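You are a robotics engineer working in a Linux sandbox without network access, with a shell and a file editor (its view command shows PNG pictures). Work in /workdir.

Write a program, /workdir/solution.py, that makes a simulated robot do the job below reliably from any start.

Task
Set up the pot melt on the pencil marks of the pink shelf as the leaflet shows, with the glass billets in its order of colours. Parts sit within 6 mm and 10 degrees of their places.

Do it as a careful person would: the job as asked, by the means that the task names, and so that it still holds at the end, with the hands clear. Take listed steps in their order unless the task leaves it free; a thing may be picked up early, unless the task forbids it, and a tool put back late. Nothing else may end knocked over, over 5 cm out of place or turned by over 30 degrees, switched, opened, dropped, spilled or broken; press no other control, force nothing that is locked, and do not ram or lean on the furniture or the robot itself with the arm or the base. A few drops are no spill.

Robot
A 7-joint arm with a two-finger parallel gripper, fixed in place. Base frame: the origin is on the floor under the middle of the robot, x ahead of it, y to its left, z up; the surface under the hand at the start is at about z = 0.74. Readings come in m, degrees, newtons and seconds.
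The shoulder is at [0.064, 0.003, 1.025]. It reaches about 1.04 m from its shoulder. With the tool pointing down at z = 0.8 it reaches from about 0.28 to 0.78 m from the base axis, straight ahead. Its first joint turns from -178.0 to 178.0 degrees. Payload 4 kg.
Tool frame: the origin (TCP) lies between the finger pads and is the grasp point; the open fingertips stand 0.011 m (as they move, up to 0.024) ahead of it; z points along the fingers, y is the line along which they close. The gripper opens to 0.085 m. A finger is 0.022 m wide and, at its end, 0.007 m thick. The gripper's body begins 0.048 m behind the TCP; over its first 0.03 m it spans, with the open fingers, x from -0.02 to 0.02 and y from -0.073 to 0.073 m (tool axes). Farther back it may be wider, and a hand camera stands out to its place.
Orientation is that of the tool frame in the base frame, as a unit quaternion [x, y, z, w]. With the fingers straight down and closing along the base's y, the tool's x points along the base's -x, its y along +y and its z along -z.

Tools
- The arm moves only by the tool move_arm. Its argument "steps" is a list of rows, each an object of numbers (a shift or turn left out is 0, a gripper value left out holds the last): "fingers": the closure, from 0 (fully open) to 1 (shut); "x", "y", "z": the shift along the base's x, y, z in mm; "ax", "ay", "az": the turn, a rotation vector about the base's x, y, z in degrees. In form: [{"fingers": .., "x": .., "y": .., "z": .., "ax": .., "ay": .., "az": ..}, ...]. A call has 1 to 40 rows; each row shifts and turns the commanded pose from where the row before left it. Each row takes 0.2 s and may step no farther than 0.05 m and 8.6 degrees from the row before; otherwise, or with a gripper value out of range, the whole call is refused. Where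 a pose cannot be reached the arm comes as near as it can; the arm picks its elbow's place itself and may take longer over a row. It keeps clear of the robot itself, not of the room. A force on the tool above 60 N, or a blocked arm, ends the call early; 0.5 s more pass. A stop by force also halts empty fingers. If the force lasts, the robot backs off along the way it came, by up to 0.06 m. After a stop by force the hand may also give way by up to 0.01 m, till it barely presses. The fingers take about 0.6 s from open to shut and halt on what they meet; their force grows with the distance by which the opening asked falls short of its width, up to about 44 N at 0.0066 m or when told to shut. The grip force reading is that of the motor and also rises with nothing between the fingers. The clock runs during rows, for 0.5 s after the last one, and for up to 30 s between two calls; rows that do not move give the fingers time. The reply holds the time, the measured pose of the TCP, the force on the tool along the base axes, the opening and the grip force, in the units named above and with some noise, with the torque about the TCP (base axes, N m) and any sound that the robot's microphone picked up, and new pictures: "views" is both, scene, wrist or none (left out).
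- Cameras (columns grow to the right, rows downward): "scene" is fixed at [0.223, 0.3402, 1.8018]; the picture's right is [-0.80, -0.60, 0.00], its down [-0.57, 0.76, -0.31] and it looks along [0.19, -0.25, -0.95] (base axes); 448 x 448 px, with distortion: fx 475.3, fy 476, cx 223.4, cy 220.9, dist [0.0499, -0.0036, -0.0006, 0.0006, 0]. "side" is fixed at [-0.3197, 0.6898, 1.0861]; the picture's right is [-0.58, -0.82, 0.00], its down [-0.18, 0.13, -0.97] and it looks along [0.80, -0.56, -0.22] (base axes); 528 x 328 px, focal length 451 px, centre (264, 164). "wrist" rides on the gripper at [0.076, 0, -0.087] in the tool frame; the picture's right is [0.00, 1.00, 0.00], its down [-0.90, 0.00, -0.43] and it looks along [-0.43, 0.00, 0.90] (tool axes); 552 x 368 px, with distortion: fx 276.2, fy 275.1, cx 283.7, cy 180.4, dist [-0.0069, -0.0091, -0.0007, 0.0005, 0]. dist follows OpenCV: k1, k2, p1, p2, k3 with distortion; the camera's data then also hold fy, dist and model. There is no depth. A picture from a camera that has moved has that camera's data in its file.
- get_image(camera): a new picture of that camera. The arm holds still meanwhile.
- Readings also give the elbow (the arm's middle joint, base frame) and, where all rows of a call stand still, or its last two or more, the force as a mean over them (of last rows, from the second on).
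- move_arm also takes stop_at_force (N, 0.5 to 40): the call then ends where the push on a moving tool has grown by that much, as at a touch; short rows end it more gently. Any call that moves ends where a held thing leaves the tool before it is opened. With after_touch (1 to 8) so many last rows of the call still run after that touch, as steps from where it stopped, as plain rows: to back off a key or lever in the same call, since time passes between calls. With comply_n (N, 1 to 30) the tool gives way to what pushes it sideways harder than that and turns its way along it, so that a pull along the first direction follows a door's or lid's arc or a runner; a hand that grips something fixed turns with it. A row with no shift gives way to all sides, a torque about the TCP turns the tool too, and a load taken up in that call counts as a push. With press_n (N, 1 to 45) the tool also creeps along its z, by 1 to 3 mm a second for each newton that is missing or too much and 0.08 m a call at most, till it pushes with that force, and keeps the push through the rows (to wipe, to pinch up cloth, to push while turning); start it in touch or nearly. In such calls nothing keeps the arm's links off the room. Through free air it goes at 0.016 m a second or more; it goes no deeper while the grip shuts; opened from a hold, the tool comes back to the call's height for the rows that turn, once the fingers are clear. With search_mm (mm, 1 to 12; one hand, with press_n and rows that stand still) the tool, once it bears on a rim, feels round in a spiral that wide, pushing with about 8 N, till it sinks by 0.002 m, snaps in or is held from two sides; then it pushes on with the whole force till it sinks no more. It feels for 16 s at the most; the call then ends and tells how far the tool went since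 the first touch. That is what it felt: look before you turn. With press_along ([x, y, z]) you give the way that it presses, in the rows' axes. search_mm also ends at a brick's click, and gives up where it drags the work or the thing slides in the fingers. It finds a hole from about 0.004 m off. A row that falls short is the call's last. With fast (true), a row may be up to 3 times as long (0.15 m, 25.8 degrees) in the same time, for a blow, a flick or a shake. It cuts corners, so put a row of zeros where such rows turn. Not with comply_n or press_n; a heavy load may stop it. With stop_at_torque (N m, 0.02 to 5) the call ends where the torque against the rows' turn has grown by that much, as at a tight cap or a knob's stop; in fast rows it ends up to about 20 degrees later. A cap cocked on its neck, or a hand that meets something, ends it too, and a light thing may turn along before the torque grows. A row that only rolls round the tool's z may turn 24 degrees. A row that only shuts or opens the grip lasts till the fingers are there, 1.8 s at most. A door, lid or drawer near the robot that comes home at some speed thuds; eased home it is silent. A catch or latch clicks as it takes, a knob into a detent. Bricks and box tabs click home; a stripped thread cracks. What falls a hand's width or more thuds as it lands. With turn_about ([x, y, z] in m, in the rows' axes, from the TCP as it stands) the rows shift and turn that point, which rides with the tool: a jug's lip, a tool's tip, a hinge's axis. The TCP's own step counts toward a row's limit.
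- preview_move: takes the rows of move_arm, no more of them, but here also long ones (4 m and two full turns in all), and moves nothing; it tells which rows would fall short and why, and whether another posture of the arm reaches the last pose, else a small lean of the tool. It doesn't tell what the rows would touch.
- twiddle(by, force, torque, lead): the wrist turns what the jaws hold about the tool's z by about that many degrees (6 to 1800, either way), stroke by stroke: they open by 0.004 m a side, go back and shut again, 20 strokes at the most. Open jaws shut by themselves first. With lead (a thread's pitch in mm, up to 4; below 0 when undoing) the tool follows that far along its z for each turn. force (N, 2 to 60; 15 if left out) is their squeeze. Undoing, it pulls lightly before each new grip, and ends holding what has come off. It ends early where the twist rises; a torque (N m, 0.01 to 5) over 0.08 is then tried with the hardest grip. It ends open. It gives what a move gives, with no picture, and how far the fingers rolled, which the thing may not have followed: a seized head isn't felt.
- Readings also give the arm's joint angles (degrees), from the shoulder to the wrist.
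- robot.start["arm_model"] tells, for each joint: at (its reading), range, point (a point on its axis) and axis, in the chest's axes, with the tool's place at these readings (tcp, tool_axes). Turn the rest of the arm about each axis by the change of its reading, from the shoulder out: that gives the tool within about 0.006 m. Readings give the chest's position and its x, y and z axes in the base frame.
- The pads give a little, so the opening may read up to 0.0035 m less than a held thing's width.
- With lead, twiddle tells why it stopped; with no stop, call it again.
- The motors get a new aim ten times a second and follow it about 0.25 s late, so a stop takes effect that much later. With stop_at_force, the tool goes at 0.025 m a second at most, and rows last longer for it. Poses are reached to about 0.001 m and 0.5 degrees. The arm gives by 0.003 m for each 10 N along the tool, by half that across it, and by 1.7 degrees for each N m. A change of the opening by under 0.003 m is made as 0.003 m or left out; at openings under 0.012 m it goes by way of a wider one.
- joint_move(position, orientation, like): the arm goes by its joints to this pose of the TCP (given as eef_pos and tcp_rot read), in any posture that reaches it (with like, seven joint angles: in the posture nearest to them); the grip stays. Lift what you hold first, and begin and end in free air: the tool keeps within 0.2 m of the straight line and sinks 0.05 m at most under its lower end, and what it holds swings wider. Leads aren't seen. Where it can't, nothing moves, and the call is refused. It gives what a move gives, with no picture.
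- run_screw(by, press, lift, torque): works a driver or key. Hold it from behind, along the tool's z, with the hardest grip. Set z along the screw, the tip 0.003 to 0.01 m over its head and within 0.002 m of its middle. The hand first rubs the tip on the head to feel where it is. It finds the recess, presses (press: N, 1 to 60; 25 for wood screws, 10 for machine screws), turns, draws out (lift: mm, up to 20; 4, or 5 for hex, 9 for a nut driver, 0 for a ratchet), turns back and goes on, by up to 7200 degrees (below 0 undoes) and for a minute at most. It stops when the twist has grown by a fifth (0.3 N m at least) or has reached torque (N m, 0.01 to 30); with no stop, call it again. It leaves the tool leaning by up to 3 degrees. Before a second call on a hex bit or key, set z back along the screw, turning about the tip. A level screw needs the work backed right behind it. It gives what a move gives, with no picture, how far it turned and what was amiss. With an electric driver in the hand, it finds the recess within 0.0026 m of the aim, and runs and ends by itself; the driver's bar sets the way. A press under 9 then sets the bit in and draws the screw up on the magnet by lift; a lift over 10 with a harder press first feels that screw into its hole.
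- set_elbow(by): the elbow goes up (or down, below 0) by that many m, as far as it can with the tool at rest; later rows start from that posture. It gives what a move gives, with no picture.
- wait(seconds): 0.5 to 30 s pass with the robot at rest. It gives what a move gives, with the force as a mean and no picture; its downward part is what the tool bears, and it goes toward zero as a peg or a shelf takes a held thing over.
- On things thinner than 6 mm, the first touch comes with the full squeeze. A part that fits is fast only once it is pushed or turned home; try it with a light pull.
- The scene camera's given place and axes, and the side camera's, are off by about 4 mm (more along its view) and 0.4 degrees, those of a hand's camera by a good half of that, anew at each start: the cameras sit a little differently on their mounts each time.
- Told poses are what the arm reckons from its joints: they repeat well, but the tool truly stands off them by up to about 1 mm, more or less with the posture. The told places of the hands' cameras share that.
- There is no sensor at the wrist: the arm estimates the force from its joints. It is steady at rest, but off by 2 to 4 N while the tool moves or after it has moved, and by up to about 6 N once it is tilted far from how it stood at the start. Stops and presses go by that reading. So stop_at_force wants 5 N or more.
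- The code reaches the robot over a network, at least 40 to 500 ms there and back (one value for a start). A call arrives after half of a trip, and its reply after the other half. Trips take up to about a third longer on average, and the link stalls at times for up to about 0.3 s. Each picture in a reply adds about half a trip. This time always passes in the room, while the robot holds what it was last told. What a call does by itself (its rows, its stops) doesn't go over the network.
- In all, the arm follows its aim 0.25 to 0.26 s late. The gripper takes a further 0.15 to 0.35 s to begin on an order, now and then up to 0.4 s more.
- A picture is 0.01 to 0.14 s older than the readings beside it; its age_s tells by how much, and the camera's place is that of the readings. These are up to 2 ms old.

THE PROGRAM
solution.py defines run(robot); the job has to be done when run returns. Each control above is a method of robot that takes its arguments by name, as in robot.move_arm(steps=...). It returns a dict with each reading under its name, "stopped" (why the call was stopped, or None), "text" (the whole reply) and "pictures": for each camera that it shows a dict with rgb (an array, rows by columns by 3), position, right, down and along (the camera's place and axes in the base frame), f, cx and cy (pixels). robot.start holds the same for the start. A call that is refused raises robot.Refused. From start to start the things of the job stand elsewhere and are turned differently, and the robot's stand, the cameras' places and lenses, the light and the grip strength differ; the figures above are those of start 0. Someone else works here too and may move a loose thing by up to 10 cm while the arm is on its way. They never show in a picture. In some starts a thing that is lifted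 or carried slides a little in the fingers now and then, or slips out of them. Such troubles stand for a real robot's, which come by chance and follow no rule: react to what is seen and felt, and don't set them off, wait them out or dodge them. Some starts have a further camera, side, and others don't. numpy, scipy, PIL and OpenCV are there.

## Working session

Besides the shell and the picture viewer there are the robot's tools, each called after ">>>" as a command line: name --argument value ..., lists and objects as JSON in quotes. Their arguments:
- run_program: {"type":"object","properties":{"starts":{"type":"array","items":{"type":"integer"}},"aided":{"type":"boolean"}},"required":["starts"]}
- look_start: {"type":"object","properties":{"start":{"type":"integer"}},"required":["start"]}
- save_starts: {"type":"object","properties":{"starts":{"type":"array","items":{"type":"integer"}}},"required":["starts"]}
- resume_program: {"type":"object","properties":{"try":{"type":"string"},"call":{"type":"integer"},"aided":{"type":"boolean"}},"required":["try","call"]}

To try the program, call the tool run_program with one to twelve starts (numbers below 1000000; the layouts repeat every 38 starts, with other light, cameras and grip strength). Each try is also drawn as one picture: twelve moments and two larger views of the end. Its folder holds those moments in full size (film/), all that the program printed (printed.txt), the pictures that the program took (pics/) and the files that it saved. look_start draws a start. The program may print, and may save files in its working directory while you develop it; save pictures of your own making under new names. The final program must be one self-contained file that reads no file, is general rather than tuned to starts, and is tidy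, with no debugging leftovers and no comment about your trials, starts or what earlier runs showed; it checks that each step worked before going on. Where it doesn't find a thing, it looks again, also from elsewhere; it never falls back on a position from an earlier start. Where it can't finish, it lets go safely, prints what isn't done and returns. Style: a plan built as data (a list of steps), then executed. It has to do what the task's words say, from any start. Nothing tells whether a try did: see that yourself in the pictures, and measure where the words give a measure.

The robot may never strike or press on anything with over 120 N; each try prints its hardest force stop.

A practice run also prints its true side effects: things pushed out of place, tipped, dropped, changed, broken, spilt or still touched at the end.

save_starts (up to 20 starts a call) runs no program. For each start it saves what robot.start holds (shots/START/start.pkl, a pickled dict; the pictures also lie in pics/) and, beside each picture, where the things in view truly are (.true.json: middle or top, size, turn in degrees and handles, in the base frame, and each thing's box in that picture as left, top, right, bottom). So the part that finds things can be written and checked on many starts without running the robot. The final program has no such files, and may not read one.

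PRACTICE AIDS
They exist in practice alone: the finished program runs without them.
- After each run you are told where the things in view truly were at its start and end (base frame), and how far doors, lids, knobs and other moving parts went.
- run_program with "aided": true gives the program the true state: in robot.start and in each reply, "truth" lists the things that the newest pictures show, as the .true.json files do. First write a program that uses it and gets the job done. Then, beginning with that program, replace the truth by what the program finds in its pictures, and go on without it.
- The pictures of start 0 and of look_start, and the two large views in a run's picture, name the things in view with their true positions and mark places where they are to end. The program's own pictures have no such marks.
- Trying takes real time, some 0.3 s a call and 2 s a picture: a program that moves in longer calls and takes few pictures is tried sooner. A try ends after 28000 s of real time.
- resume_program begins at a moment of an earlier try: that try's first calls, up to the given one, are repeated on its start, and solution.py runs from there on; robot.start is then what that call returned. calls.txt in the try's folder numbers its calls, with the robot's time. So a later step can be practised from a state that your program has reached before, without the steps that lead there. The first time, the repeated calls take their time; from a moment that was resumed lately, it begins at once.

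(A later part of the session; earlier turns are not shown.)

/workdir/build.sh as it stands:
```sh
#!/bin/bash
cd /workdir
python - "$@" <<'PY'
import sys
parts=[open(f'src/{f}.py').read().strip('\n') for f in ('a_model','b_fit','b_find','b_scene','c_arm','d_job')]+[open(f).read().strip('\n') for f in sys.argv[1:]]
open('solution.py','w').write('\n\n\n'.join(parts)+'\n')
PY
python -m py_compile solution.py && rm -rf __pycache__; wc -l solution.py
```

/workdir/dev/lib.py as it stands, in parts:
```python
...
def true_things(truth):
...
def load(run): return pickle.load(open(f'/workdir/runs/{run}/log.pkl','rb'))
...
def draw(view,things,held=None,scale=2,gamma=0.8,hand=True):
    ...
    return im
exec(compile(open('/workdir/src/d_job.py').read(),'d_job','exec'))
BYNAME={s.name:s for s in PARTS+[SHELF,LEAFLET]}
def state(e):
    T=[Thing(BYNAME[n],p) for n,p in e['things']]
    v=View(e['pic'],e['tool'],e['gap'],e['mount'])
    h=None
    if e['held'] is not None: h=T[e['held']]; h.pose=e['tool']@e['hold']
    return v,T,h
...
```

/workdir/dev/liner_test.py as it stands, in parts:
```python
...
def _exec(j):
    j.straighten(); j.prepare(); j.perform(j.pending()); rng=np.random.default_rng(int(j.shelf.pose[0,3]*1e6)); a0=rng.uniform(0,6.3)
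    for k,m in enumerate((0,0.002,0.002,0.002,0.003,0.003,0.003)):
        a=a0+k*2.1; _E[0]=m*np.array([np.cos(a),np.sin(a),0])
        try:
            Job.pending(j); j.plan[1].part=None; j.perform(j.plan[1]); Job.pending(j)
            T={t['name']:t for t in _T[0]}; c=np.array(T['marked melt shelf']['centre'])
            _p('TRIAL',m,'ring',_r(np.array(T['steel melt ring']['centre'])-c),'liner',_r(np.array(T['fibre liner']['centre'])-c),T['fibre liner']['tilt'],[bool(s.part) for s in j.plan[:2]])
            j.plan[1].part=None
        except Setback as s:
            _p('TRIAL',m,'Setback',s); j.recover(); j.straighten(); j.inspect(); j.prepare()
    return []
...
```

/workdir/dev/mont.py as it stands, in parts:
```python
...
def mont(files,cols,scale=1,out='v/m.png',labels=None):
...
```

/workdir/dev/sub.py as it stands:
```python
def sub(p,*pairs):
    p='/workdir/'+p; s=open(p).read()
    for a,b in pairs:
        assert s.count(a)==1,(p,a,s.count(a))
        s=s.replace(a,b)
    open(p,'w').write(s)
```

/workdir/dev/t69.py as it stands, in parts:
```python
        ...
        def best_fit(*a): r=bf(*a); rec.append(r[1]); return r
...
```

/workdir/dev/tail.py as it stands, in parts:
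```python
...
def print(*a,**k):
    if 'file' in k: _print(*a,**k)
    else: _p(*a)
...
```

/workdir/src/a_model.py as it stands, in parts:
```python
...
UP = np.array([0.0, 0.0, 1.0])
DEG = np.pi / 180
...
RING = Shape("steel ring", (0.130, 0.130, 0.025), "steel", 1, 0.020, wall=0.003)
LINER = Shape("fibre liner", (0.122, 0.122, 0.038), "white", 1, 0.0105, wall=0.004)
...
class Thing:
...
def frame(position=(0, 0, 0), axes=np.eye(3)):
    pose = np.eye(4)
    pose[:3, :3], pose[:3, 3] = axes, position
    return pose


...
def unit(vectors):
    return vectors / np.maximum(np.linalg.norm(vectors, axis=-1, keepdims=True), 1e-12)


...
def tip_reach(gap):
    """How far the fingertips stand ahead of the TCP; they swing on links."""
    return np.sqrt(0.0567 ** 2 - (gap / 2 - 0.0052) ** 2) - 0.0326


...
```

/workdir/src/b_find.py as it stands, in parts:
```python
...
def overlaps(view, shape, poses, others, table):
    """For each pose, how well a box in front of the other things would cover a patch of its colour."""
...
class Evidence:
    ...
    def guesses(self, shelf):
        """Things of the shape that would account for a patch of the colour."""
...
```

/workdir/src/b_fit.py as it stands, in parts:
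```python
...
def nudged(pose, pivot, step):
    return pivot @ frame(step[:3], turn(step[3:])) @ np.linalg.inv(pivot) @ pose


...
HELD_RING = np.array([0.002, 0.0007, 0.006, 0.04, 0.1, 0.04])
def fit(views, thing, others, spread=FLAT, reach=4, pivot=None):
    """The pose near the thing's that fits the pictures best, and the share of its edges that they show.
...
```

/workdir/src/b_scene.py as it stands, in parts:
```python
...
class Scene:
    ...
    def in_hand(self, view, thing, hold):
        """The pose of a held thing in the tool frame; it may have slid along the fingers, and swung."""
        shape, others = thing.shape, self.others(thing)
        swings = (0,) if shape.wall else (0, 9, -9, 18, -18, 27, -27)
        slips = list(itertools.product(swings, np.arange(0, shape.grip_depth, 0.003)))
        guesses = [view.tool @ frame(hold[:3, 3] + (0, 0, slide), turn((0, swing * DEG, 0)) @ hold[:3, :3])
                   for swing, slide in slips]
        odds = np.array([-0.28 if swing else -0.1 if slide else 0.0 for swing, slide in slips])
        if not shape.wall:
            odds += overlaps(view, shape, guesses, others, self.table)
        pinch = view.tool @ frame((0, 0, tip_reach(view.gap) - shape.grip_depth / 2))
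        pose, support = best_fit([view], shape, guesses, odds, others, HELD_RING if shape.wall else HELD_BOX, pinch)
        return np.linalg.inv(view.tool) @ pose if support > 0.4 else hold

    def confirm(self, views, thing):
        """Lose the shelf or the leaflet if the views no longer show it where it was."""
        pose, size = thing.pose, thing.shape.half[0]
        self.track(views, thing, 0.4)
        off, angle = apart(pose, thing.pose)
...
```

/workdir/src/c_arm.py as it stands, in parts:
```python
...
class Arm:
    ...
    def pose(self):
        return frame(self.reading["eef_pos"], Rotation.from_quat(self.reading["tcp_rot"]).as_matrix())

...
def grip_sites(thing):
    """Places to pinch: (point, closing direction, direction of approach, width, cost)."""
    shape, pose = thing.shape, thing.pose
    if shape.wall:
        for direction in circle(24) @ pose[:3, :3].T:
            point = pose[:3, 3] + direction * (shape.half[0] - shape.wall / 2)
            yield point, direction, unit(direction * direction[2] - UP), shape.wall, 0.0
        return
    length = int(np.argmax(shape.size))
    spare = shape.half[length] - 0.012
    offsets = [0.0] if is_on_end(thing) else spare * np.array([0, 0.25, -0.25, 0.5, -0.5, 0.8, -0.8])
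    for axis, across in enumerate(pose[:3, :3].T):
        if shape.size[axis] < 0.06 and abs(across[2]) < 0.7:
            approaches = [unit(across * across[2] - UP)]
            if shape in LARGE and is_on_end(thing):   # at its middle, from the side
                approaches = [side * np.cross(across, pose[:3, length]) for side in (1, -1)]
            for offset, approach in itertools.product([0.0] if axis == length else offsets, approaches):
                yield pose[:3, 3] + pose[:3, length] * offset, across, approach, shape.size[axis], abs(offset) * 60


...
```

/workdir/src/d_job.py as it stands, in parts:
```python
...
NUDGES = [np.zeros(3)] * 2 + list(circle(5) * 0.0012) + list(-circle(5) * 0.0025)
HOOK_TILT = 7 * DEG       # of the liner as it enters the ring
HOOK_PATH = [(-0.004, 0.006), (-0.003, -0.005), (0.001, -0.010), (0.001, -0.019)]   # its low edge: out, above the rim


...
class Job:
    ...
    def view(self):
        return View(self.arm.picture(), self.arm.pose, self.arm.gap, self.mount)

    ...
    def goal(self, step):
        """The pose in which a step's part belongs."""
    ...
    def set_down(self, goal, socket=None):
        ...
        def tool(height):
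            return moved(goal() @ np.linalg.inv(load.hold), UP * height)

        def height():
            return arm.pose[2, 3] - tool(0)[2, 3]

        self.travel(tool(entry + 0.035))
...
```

```bash
cd /workdir/dev; cat > /tmp/t.py <<'EOF'
from lib import *
L=load('028_start198'); ims=[]
for i in (29,30,53,76,77,78,107,108,109):
    v,T,h=state(L[i]); ims.append(draw(v,[t for t in T if t.shape in (LINER,RING)],h,scale=1))
    print(i,L[i]['gap'],[(t['name'],t['centre'],t['tilt']) for t in L[i]['truth'] if 'liner' in t['name']])
mont(ims,3,1.1,'/workdir/v/a.png',[29,30,53,76,77,78,107,108,109])
EOF
PYTHONPATH=. python /tmp/t.py
```

```text
Traceback (most recent call last):
  File "/tmp/t.py", line 1, in <module>
    from lib import *
  File "/workdir/dev/lib.py", line 6, in <module>
    if os.path.exists(f'/workdir/src/{f}.py'): exec(compile(open(f'/workdir/src/{f}.py').read(),f,'exec'))
                                               ~~~~^^^^^^^^^^^^^^^^^^^^^^^^^^^^^^^^^^^^^^^^^^^^^^^^^^^^^^^
  File "a_model", line 12, in <module>
    if t['name'] not in NAMES: continue
    ^^
ModuleNotFoundError: No module named 'cv2'
```

View /workdir/v/a.png

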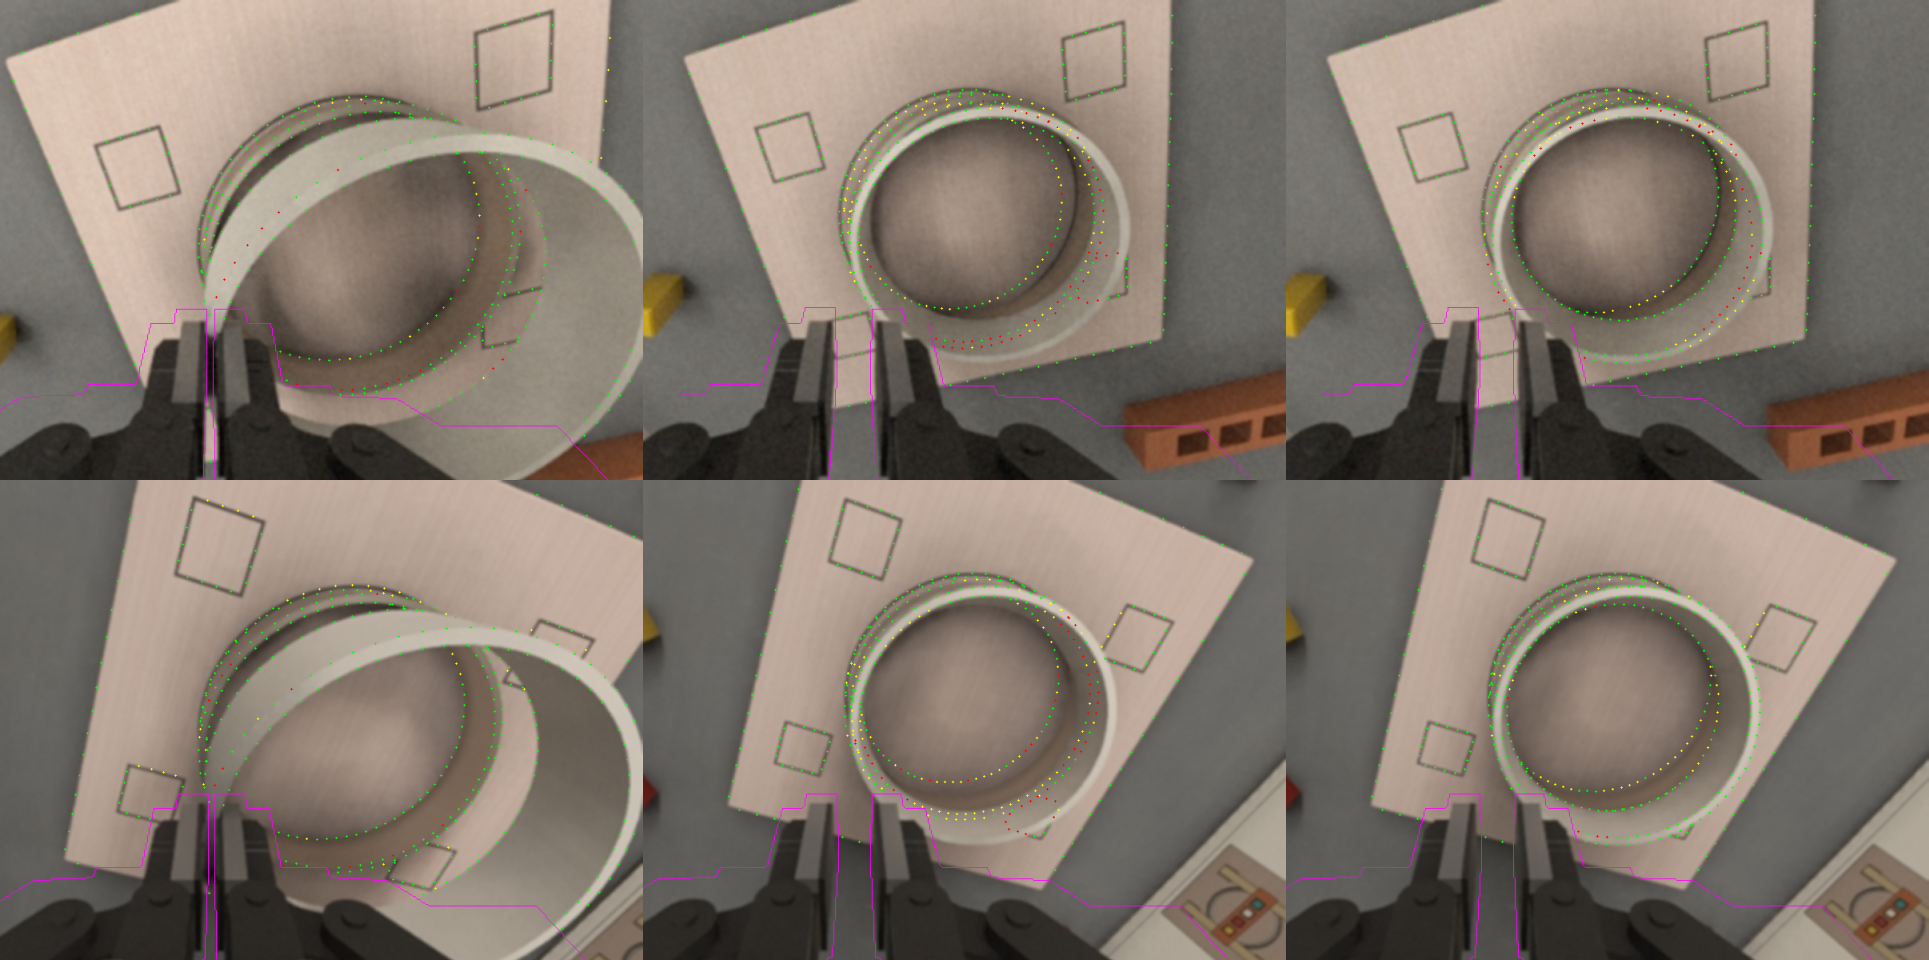

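```bash
cd /workdir/dev; cp /tmp/t.py t_.py; python t_.py
```

```text
29 0.0044 [('fibre liner', [0.473, 0.376, 0.841], 9)]
30 0.0119 [('fibre liner', [0.47, 0.376, 0.789], 15)]
53 0.0221 [('fibre liner', [0.47, 0.376, 0.789], 15)]
76 0.0221 [('fibre liner', [0.479, 0.379, 0.798], 26)]
77 0.0044 [('fibre liner', [0.479, 0.375, 0.835], 3)]
78 0.0044 [('fibre liner', [0.478, 0.372, 0.843], 10)]
107 0.0221 [('fibre liner', [0.483, 0.38, 0.798], 26)]
108 0.0221 [('fibre liner', [0.483, 0.38, 0.798], 26)]
109 0.0044 [('fibre liner', [0.521, 0.078, 0.797], 2)]
```

View /workdir/v/a.png

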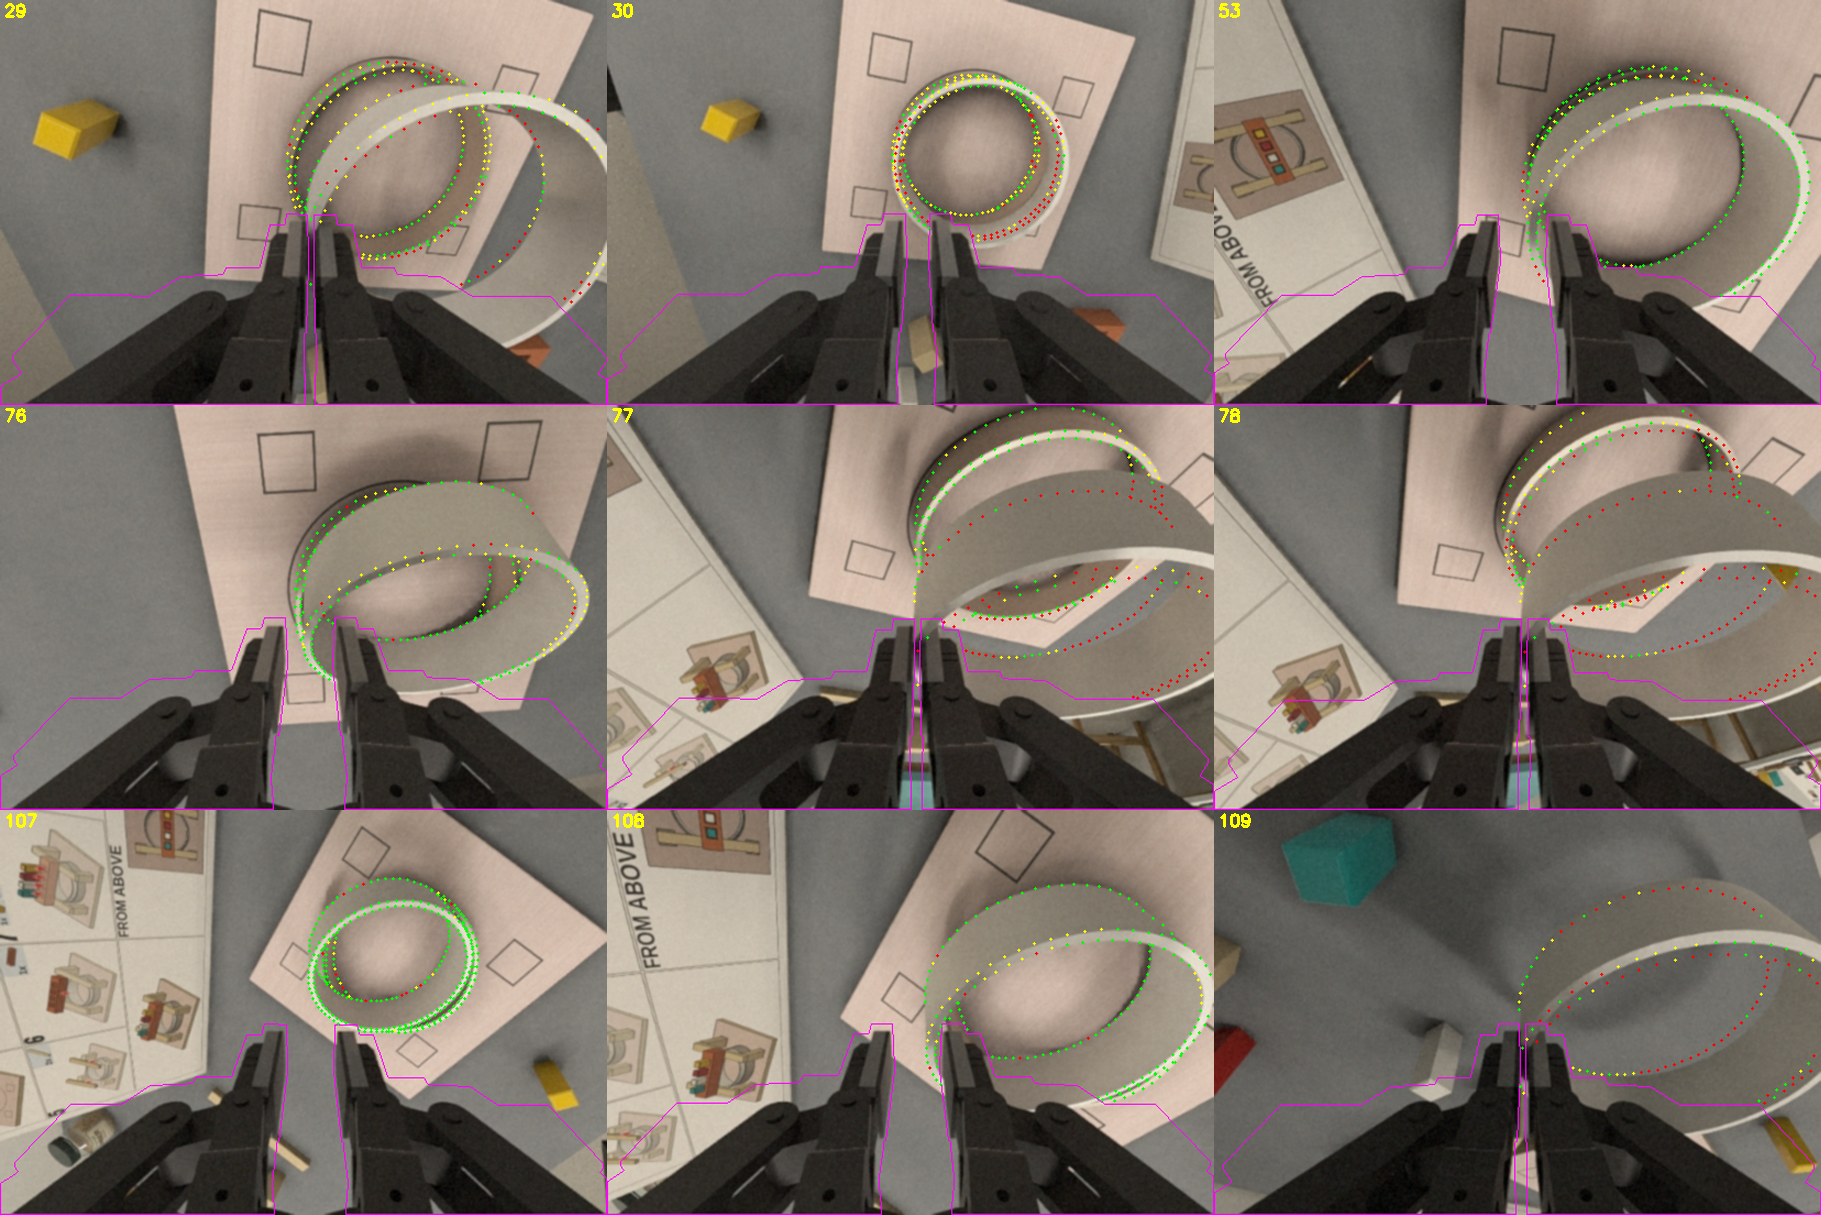

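```bash
cd /workdir/dev; cat > t_.py <<'EOF'
from lib import *
def wide(view,thing,hold,others):
    shape=thing.shape; pinch=view.tool@frame((0,0,tip_reach(view.gap)-shape.grip_depth/2))
    g=[nudged(view.tool@hold,pinch,np.r_[0,0,slide,0,swing*DEG,yaw*DEG]) for slide in (0,0.004) for swing in (0,5,-5) for yaw in (0,4,-4,8,-8)]
    return best_fit([view],shape,g,np.zeros(len(g)),others,HELD_RING,pinch)
def wide2(view,thing,hold,others):
    shape=thing.shape; pinch=view.tool@frame((0,0,tip_reach(view.gap)-shape.grip_depth/2))
    best=None
    for r in (8,16,24):
        p,s=fit([view],Thing(shape,view.tool@hold),others,2*HELD_RING,r,pinch)
        p,s=fit([view],Thing(shape,p),others,HELD_RING,4,pinch)
        if not best or s>best[1]: best=p,s
    return best
for run,idx in (('028_start198',(12,16,29,77,78,79,109)),('028_start190',(12,16,25)),('028_start201',(27,60))):
  L=load(run)
  for i in idx:
    v,T,h=state(L[i]); o=[t for t in T if t is not h]; hold=L[i]['hold']
    tr=[t for t in true_things(L[i]['truth']) if t.shape is h.shape][0]
    pinch=v.tool@frame((0,0,tip_reach(v.gap)-h.shape.grip_depth/2))
    out=''
    for f in (lambda *a:fit([v],h,o,HELD_RING,4,pinch),wide,wide2):
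        t0=time.time(); p,s=f(v,h,hold,o); out+=f' | {s:.2f} {(p-tr.pose)[:3,3]*1000} {np.arccos(abs(p[2,2]))/DEG:.0f} {time.time()-t0:.1f}s'
    print(run,i,tr.tilt,out)
EOF
python t_.py
```

```text
028_start198 12 0  | 0.97 [-0.77  0.22 -0.28] 0 0.0s | 0.97 [-0.77  0.22 -0.29] 0 0.4s | 0.97 [-0.78  0.23 -0.3 ] 0 0.1s
028_start198 16 0  | 0.86 [-0.53  0.42 -0.09] 0 0.0s | 0.87 [-0.52  0.41 -0.07] 0 0.5s | 0.88 [-0.52  0.35 -0.05] 0 0.1s
028_start198 29 9  | 0.94 [-0.9   0.1   1.03] 9 0.0s | 0.94 [-0.89  0.11  1.02] 9 0.5s | 0.94 [-0.91  0.1   1.04] 9 0.1s
028_start198 77 3  | 0.34 [-5.41  3.19 -0.78] 3 0.0s | 0.64 [-0.84  0.12  0.04] 2 0.5s | 0.54 [-2.02  1.22  1.42] 3 0.1s
028_start198 78 10  | 0.21 [-7.75  4.7  -4.44] 8 0.0s | 0.43 [-9.59  8.09 -0.17] 12 0.5s | 0.58 [ 0.86 -0.26  1.96] 9 0.1s
028_start198 79 25  | 0.27 [-4.38 -1.67 -6.53] 25 0.0s | 0.51 [-9.57 -4.64 -5.05] 31 0.5s | 0.93 [0.1  0.28 0.65] 25 0.1s
028_start198 109 2  | 0.36 [-0.45  3.35 -0.92] 1 0.0s | 0.57 [-0.13  0.68 -1.05] 2 0.5s | 0.88 [-0.44 -0.99  0.52] 2 0.1s
028_start190 12 1  | 0.97 [-1.51 -2.24 -0.17] 0 0.0s | 0.97 [-1.52 -2.22 -0.19] 0 0.5s | 0.97 [-1.5  -2.27 -0.13] 0 0.1s
028_start190 16 0  | 0.93 [-1.4  -3.12  0.96] 0 0.0s | 0.93 [-1.4  -3.12  0.96] 0 0.5s | 0.93 [-1.38 -3.13  0.97] 0 0.1s
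028_start190 25 8  | 0.95 [ 0.18 -1.58  0.29] 9 0.0s | 0.95 [ 0.18 -1.58  0.28] 9 0.5s | 0.95 [ 0.2  -1.57  0.3 ] 9 0.1s
028_start201 27 7  | 0.98 [-0.42  1.02  0.96] 8 0.0s | 0.98 [-0.43  1.02  0.96] 8 0.5s | 0.98 [-0.41  1.01  0.98] 8 0.1s
028_start201 60 0  | 0.94 [-0.46  0.07  1.53] 1 0.0s | 0.94 [-0.45  0.08  1.54] 1 0.4s | 0.94 [-0.46  0.08  1.53] 1 0.1s
```

```bash
cd /workdir/dev; cat > e_.py <<'EOF'
from sub import sub
sub('src/b_scene.py',
('''        if not shape.wall:
            odds += overlaps(view, shape, guesses, others, self.table)
        pinch = view.tool @ frame((0, 0, tip_reach(view.gap) - shape.grip_depth / 2))
''','''        pinch = view.tool @ frame((0, 0, tip_reach(view.gap) - shape.grip_depth / 2))
        if shape.wall:   # a ring that was taken leaning may be far off
            guesses += [fit([view], Thing(shape, guesses[0]), others, 2 * HELD_RING, reach, pinch)[0]
                        for reach in (8, 16, 24)]
            odds = np.r_[odds, [-0.1] * 3]
        else:
            odds += overlaps(view, shape, guesses, others, self.table)
'''))
sub('src/c_arm.py',
('''            yield point, direction, unit(direction * direction[2] - UP), shape.wall, 0.0
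''','''            yield point, direction, -np.sign(pose[2, 2]) * pose[:3, 2], shape.wall, 0.0
            if abs(pose[2, 2]) < 0.99:   # where the tool cannot lean as the ring does
                yield point, direction, unit(direction * direction[2] - UP), shape.wall, 3.0
'''))
sub('src/d_job.py',
('''HOOK_TILT = 7 * DEG       # of the liner as it enters the ring
HOOK_PATH = [(-0.004, 0.006), (-0.003, -0.005), (0.001, -0.010), (0.001, -0.019)]   # its low edge: out, above the rim
''','''HOOK_TILT = 8 * DEG       # of the liner as it enters the ring
HOOK_PATH = [(-0.007, 0.006), (-0.007, -0.005), (0.003, -0.005), (0.002, -0.020)]   # its low edge: outward, upward
'''),
('''            return arm.pose[2, 3] - tool(0)[2, 3]
''','''            return (arm.pose @ load.hold - goal())[2, 3]
'''))
EOF
python e_.py; cd ..; sed -i 's/(0,0.002,0.002,0.002,0.003,0.003,0.003)/(0.002,0.002,0.002,0.003,0.003,0.003,0.004)/' dev/liner_test.py; ./build.sh dev/tail.py dev/liner_test.py
```

```text
1701 solution.py
```

>>> run_program --starts '[198,201,190]' --aided true

```text
start 198: the program ran to its end; ended at 346 s after 204 calls; force stops 0; side effects: none; picture: runs/029_start198/film.png
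truly, at the start (base frame, m): marked melt shelf middle [0.472, 0.38, 0.747], turned 125.0 degrees; steel melt ring middle [0.123, 0.52, 0.752], turned -123.0 degrees; fibre liner middle [0.521, 0.082, 0.759], turned 53.0 degrees; square shelf prop middle [0.172, 0.663, 0.765], turned 135.0 degrees; square shelf prop middle [0.235, 0.701, 0.765], turned 124.0 degrees; square shelf prop middle [0.755, 0.068, 0.765], turned 49.0 degrees; square shelf prop middle [0.597, 0.205, 0.765], turned -108.0 degrees; bridge bar middle [0.022, 0.72, 0.746], turned 161.0 degrees; bridge bar middle [0.276, 0.645, 0.746], turned 124.0 degrees; four-well crucible middle [0.723, 0.318, 0.755], turned -144.0 degrees; teal glass billet middle [0.645, 0.013, 0.764], turned 83.0 degrees; white glass billet middle [0.637, 0.138, 0.764], turned -55.0 degrees; red glass billet middle [0.787, 0.14, 0.764], turned 98.0 degrees; yellow glass billet middle [0.322, 0.274, 0.764], turned -77.0 degrees
truly, at the end (base frame, m): marked melt shelf middle [0.472, 0.38, 0.747], turned 125.0 degrees; steel melt ring middle [0.473, 0.38, 0.766], turned -180.0 degrees; fibre liner middle [0.473, 0.379, 0.773], turned -116.0 degrees; square shelf prop middle [0.172, 0.663, 0.765], turned 135.0 degrees; square shelf prop middle [0.235, 0.701, 0.765], turned 124.0 degrees; square shelf prop middle [0.755, 0.068, 0.765], turned 49.0 degrees; square shelf prop middle [0.597, 0.205, 0.765], turned -108.0 degrees; bridge bar middle [0.022, 0.72, 0.746], turned 161.0 degrees; bridge bar middle [0.276, 0.645, 0.746], turned 124.0 degrees; four-well crucible middle [0.723, 0.318, 0.755], turned -144.0 degrees; teal glass billet middle [0.645, 0.013, 0.764], turned 83.0 degrees; white glass billet middle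 [0.637, 0.138, 0.764], turned -55.0 degrees; red glass billet middle [0.787, 0.14, 0.764], turned 98.0 degrees; yellow glass billet middle [0.322, 0.274, 0.764], turned -77.0 degrees; pot melt leaflet middle [0.615, 0.648, 0.873], turned -34.0 degrees
RESULT undone []

start 201: the program ran to its end; ended at 359 s after 199 calls; force stops 0; side effects: none; picture: runs/029_start201/film.png
truly, at the start (base frame, m): marked melt shelf middle [0.346, 0.377, 0.747], turned -45.0 degrees; steel melt ring middle [0.124, 0.478, 0.752], turned 147.0 degrees; fibre liner middle [0.438, 0.191, 0.759], turned -45.0 degrees; square shelf prop middle [0.264, 0.668, 0.765], turned -145.0 degrees; square shelf prop middle [0.028, 0.628, 0.765], turned 116.0 degrees; square shelf prop middle [0.551, 0.302, 0.765], turned -153.0 degrees; square shelf prop middle [0.572, 0.15, 0.765], turned 169.0 degrees; bridge bar middle [0.114, 0.791, 0.746], turned -10.0 degrees; bridge bar middle [0.233, 0.602, 0.746], turned -129.0 degrees; four-well crucible middle [0.613, 0.325, 0.755], turned -40.0 degrees; teal glass billet middle [0.526, 0.124, 0.764], turned -114.0 degrees; white glass billet middle [0.445, 0.064, 0.764], turned 21.0 degrees; red glass billet middle [0.311, 0.162, 0.764], turned -86.0 degrees; yellow glass billet middle [0.228, 0.23, 0.764], turned 86.0 degrees; pot melt leaflet middle [0.557, 0.612, 0.873], turned -52.0 degrees
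truly, at the end (base frame, m): marked melt shelf middle [0.346, 0.377, 0.747], turned -45.0 degrees; steel melt ring middle [0.345, 0.379, 0.766], turned 103.0 degrees; fibre liner middle [0.345, 0.378, 0.773], turned -40.0 degrees; square shelf prop middle [0.264, 0.668, 0.765], turned -145.0 degrees; square shelf prop middle [0.028, 0.628, 0.765], turned 116.0 degrees; square shelf prop middle [0.551, 0.302, 0.765], turned -153.0 degrees; square shelf prop middle [0.572, 0.15, 0.765], turned 169.0 degrees; bridge bar middle [0.114, 0.791, 0.746], turned -10.0 degrees; bridge bar middle [0.233, 0.602, 0.746], turned -129.0 degrees; four-well crucible middle [0.613, 0.325, 0.755], turned -40.0 degrees; teal glass billet middle [0.526, 0.124, 0.764], turned -114.0 degrees; white glass billet middle [0.445, 0.064, 0.764], turned 21.0 degrees; red glass billet middle [0.311, 0.162, 0.764], turned -86.0 degrees; yellow glass billet middle [0.228, 0.23, 0.764], turned 86.0 degrees; pot melt leaflet middle [0.557, 0.612, 0.873], turned -52.0 degrees
RESULT undone []

start 190: the program ran to its end; ended at 95 s after 26 calls; force stops 0; side effects: none; picture: runs/029_start190/film.png
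truly, at the start (base frame, m): marked melt shelf middle [0.465, 0.1, 0.747], turned -90.0 degrees; steel melt ring middle [0.387, 0.371, 0.752], turned -89.0 degrees; fibre liner middle [0.349, -0.159, 0.759], turned -24.0 degrees; square shelf prop middle [0.266, 0.209, 0.765], turned -136.0 degrees; square shelf prop middle [0.373, 0.274, 0.765], turned -2.0 degrees; square shelf prop middle [0.293, 0.048, 0.765], turned -175.0 degrees; square shelf prop middle [0.619, -0.101, 0.765], turned -108.0 degrees; bridge bar middle [0.633, 0.295, 0.746], turned -66.0 degrees; bridge bar middle [0.472, 0.485, 0.746], turned -93.0 degrees; four-well crucible middle [0.524, -0.108, 0.755], turned -93.0 degrees; teal glass billet middle [0.631, 0.078, 0.764], turned -19.0 degrees; white glass billet middle [0.313, -0.016, 0.764], turned 132.0 degrees; red glass billet middle [0.569, -0.303, 0.764], turned 98.0 degrees; yellow glass billet middle [0.617, 0.155, 0.764], turned -174.0 degrees; pot melt leaflet middle [0.774, 0.013, 0.873], turned -87.0 degrees
truly, at the end (base frame, m): marked melt shelf middle [0.465, 0.1, 0.747], turned -90.0 degrees; steel melt ring middle [0.335, 0.394, 0.752], turned -87.0 degrees; fibre liner middle [0.349, -0.159, 0.759], turned -24.0 degrees; square shelf prop middle [0.266, 0.209, 0.765], turned -136.0 degrees; square shelf prop middle [0.373, 0.274, 0.765], turned -2.0 degrees; square shelf prop middle [0.293, 0.048, 0.765], turned -175.0 degrees; square shelf prop middle [0.619, -0.101, 0.765], turned -108.0 degrees; bridge bar middle [0.633, 0.295, 0.746], turned -66.0 degrees; bridge bar middle [0.472, 0.485, 0.746], turned -93.0 degrees; four-well crucible middle [0.524, -0.108, 0.755], turned -93.0 degrees; teal glass billet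 middle [0.631, 0.078, 0.764], turned -19.0 degrees; white glass billet middle [0.313, -0.016, 0.764], turned 132.0 degrees; red glass billet middle [0.569, -0.303, 0.764], turned 98.0 degrees; yellow glass billet middle [0.617, 0.155, 0.764], turned -174.0 degrees
CRASH
```

```bash
cd /workdir; for d in runs/029_*; do echo == $d; grep -E 'hook|TRIAL|LOST|Setback|found \[|down' $d/dev.txt | cut -c1-130; done
```

```text
== runs/029_start190
[95]   LOST steel ring [388.2, 367.7, 752.5] pic 11 track err [53.2, -26.3, 0.5] tilt 0
    raise Setback(f"the {shape.name} or a thing next to it is not where it was")
<run_path>.Setback: the steel ring or a thing next to it is not where it was
== runs/029_start198
[90]    down [-0.0, 0.5, 0.1] [0.0, -1.1, -0.9] stop
[124]    hook err [0.9, 1.8, 0.0] -> True [0.4, -0.5, -1.1] None
[125]    down [0.2, 0.2, 1.4] [-0.1, -0.2, 0.0] stop
[128] TRIAL 0.002 ring [0.0, 0.0, 19.0] liner [0.0, 0.0, 26.0] 0 [True, True]
[157]    hook err [-2.0, -0.1, 0.0] -> True [1.2, -2.7, -0.6] None
[159]    down [0.4, 1.2, -0.1] [1.6, -2.4, 0.5] stop
[162] TRIAL 0.002 ring [0.0, 0.0, 19.0] liner [0.0, 0.0, 26.0] 0 [True, True]
[192]    hook err [1.1, -1.6, 0.0] -> True [1.2, -0.7, 0.6] None
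[194]    down [1.0, 0.4, 0.3] [0.6, -1.8, 1.8] stop
[197] TRIAL 0.002 ring [2.0, 0.0, 19.0] liner [1.0, -1.0, 26.0] 0 [True, True]
[229]    hook err [1.3, 2.7, 0.0] -> True [2.7, 0.3, -1.6] None
[231]    down [0.0, -0.1, 0.3] [2.1, 0.2, -0.4] stop
[234] TRIAL 0.003 ring [1.0, -1.0, 19.0] liner [0.0, -1.0, 26.0] 0 [True, True]
[268]    hook err [-3.0, -0.3, 0.0] -> True [0.6, -0.9, -1.7] None
[270]    down [0.1, 0.5, -0.1] [-0.2, -1.6, -0.6] stop
[273] TRIAL 0.003 ring [0.0, -1.0, 19.0] liner [0.0, 0.0, 26.0] 0 [True, True]
[306]    hook err [1.7, -2.4, 0.0] -> True [1.6, -0.8, -0.6] None
[308]    down [0.4, -0.9, 0.4] [1.4, -1.0, -0.5] stop
[311] TRIAL 0.003 ring [1.0, -2.0, 19.0] liner [0.0, -1.0, 26.0] 0 [True, True]
[341]    hook err [1.6, 3.6, 0.0] -> True [1.6, 0.0, -1.3] None
[342]    down [1.0, 0.2, 0.2] [1.7, -0.3, -0.3] stop
[345] TRIAL 0.004 ring [1.0, 0.0, 19.0] liner [1.0, -1.0, 26.0] 0 [True, True]
== runs/029_start201
[108]    down [0.2, 0.5, -0.5] [-0.6, 0.5, -3.1] stop
[143]    hook err [-1.9, 0.7, 0.0] -> True [0.6, 1.1, -1.1] None
[145]    down [0.7, 0.8, -0.1] [0.3, 0.5, 0.1] stop
[148] TRIAL 0.002 ring [2.0, 0.0, 19.0] liner [1.0, 0.0, 26.0] 0 [True, True]
[174]    hook err [0.4, -2.0, 0.0] -> True [-0.8, 0.5, -1.2] None
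[176]    down [0.9, -0.1, 0.2] [-0.1, 0.2, -0.7] stop
[179] TRIAL 0.002 ring [1.0, -1.0, 19.0] liner [1.0, -1.0, 26.0] 0 [True, True]
[208]    hook err [1.5, 1.3, 0.0] -> True [0.0, 0.4, -1.4] None
[209]    down [0.8, -0.0, 0.4] [-0.3, 0.2, -0.3] stop
[212] TRIAL 0.002 ring [2.0, -1.0, 19.0] liner [1.0, 0.0, 26.0] 0 [True, True]
[242]    hook err [-2.8, 1.0, 0.0] -> True [-0.3, 1.1, -1.4] None
[244]    down [0.5, 0.0, 0.5] [0.7, 1.9, 0.1] stop
[247] TRIAL 0.003 ring [0.0, 1.0, 19.0] liner [0.0, 0.0, 26.0] 0 [True, True]
[277]    hook err [0.6, -2.9, 0.0] -> True [0.6, 1.1, -1.4] None
[279]    down [0.4, 0.8, 0.2] [-0.4, 0.6, -0.8] stop
[282] TRIAL 0.003 ring [1.0, 0.0, 19.0] liner [0.0, 0.0, 26.0] 0 [True, True]
[315]    hook err [2.2, 2.0, 0.0] -> True [1.2, 1.2, -1.5] None
[316]    down [-0.4, -0.5, 0.8] [-0.1, 0.9, -0.6] stop
[319] TRIAL 0.003 ring [-1.0, 0.0, 19.0] liner [-1.0, -1.0, 26.0] 0 [True, True]
[354]    hook err [-3.8, 1.2, 0.0] -> True [1.6, 1.0, -0.6] None
[356]    down [-0.2, 0.8, 0.7] [0.6, -0.1, -0.7] stop
[359] TRIAL 0.004 ring [-1.0, 2.0, 19.0] liner [-1.0, 1.0, 26.0] 0 [True, True]
```

```bash
cd /workdir; ./build.sh dev/tail.py; cp -r src /tmp/src_bak29
```

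```text
1680 solution.py
```

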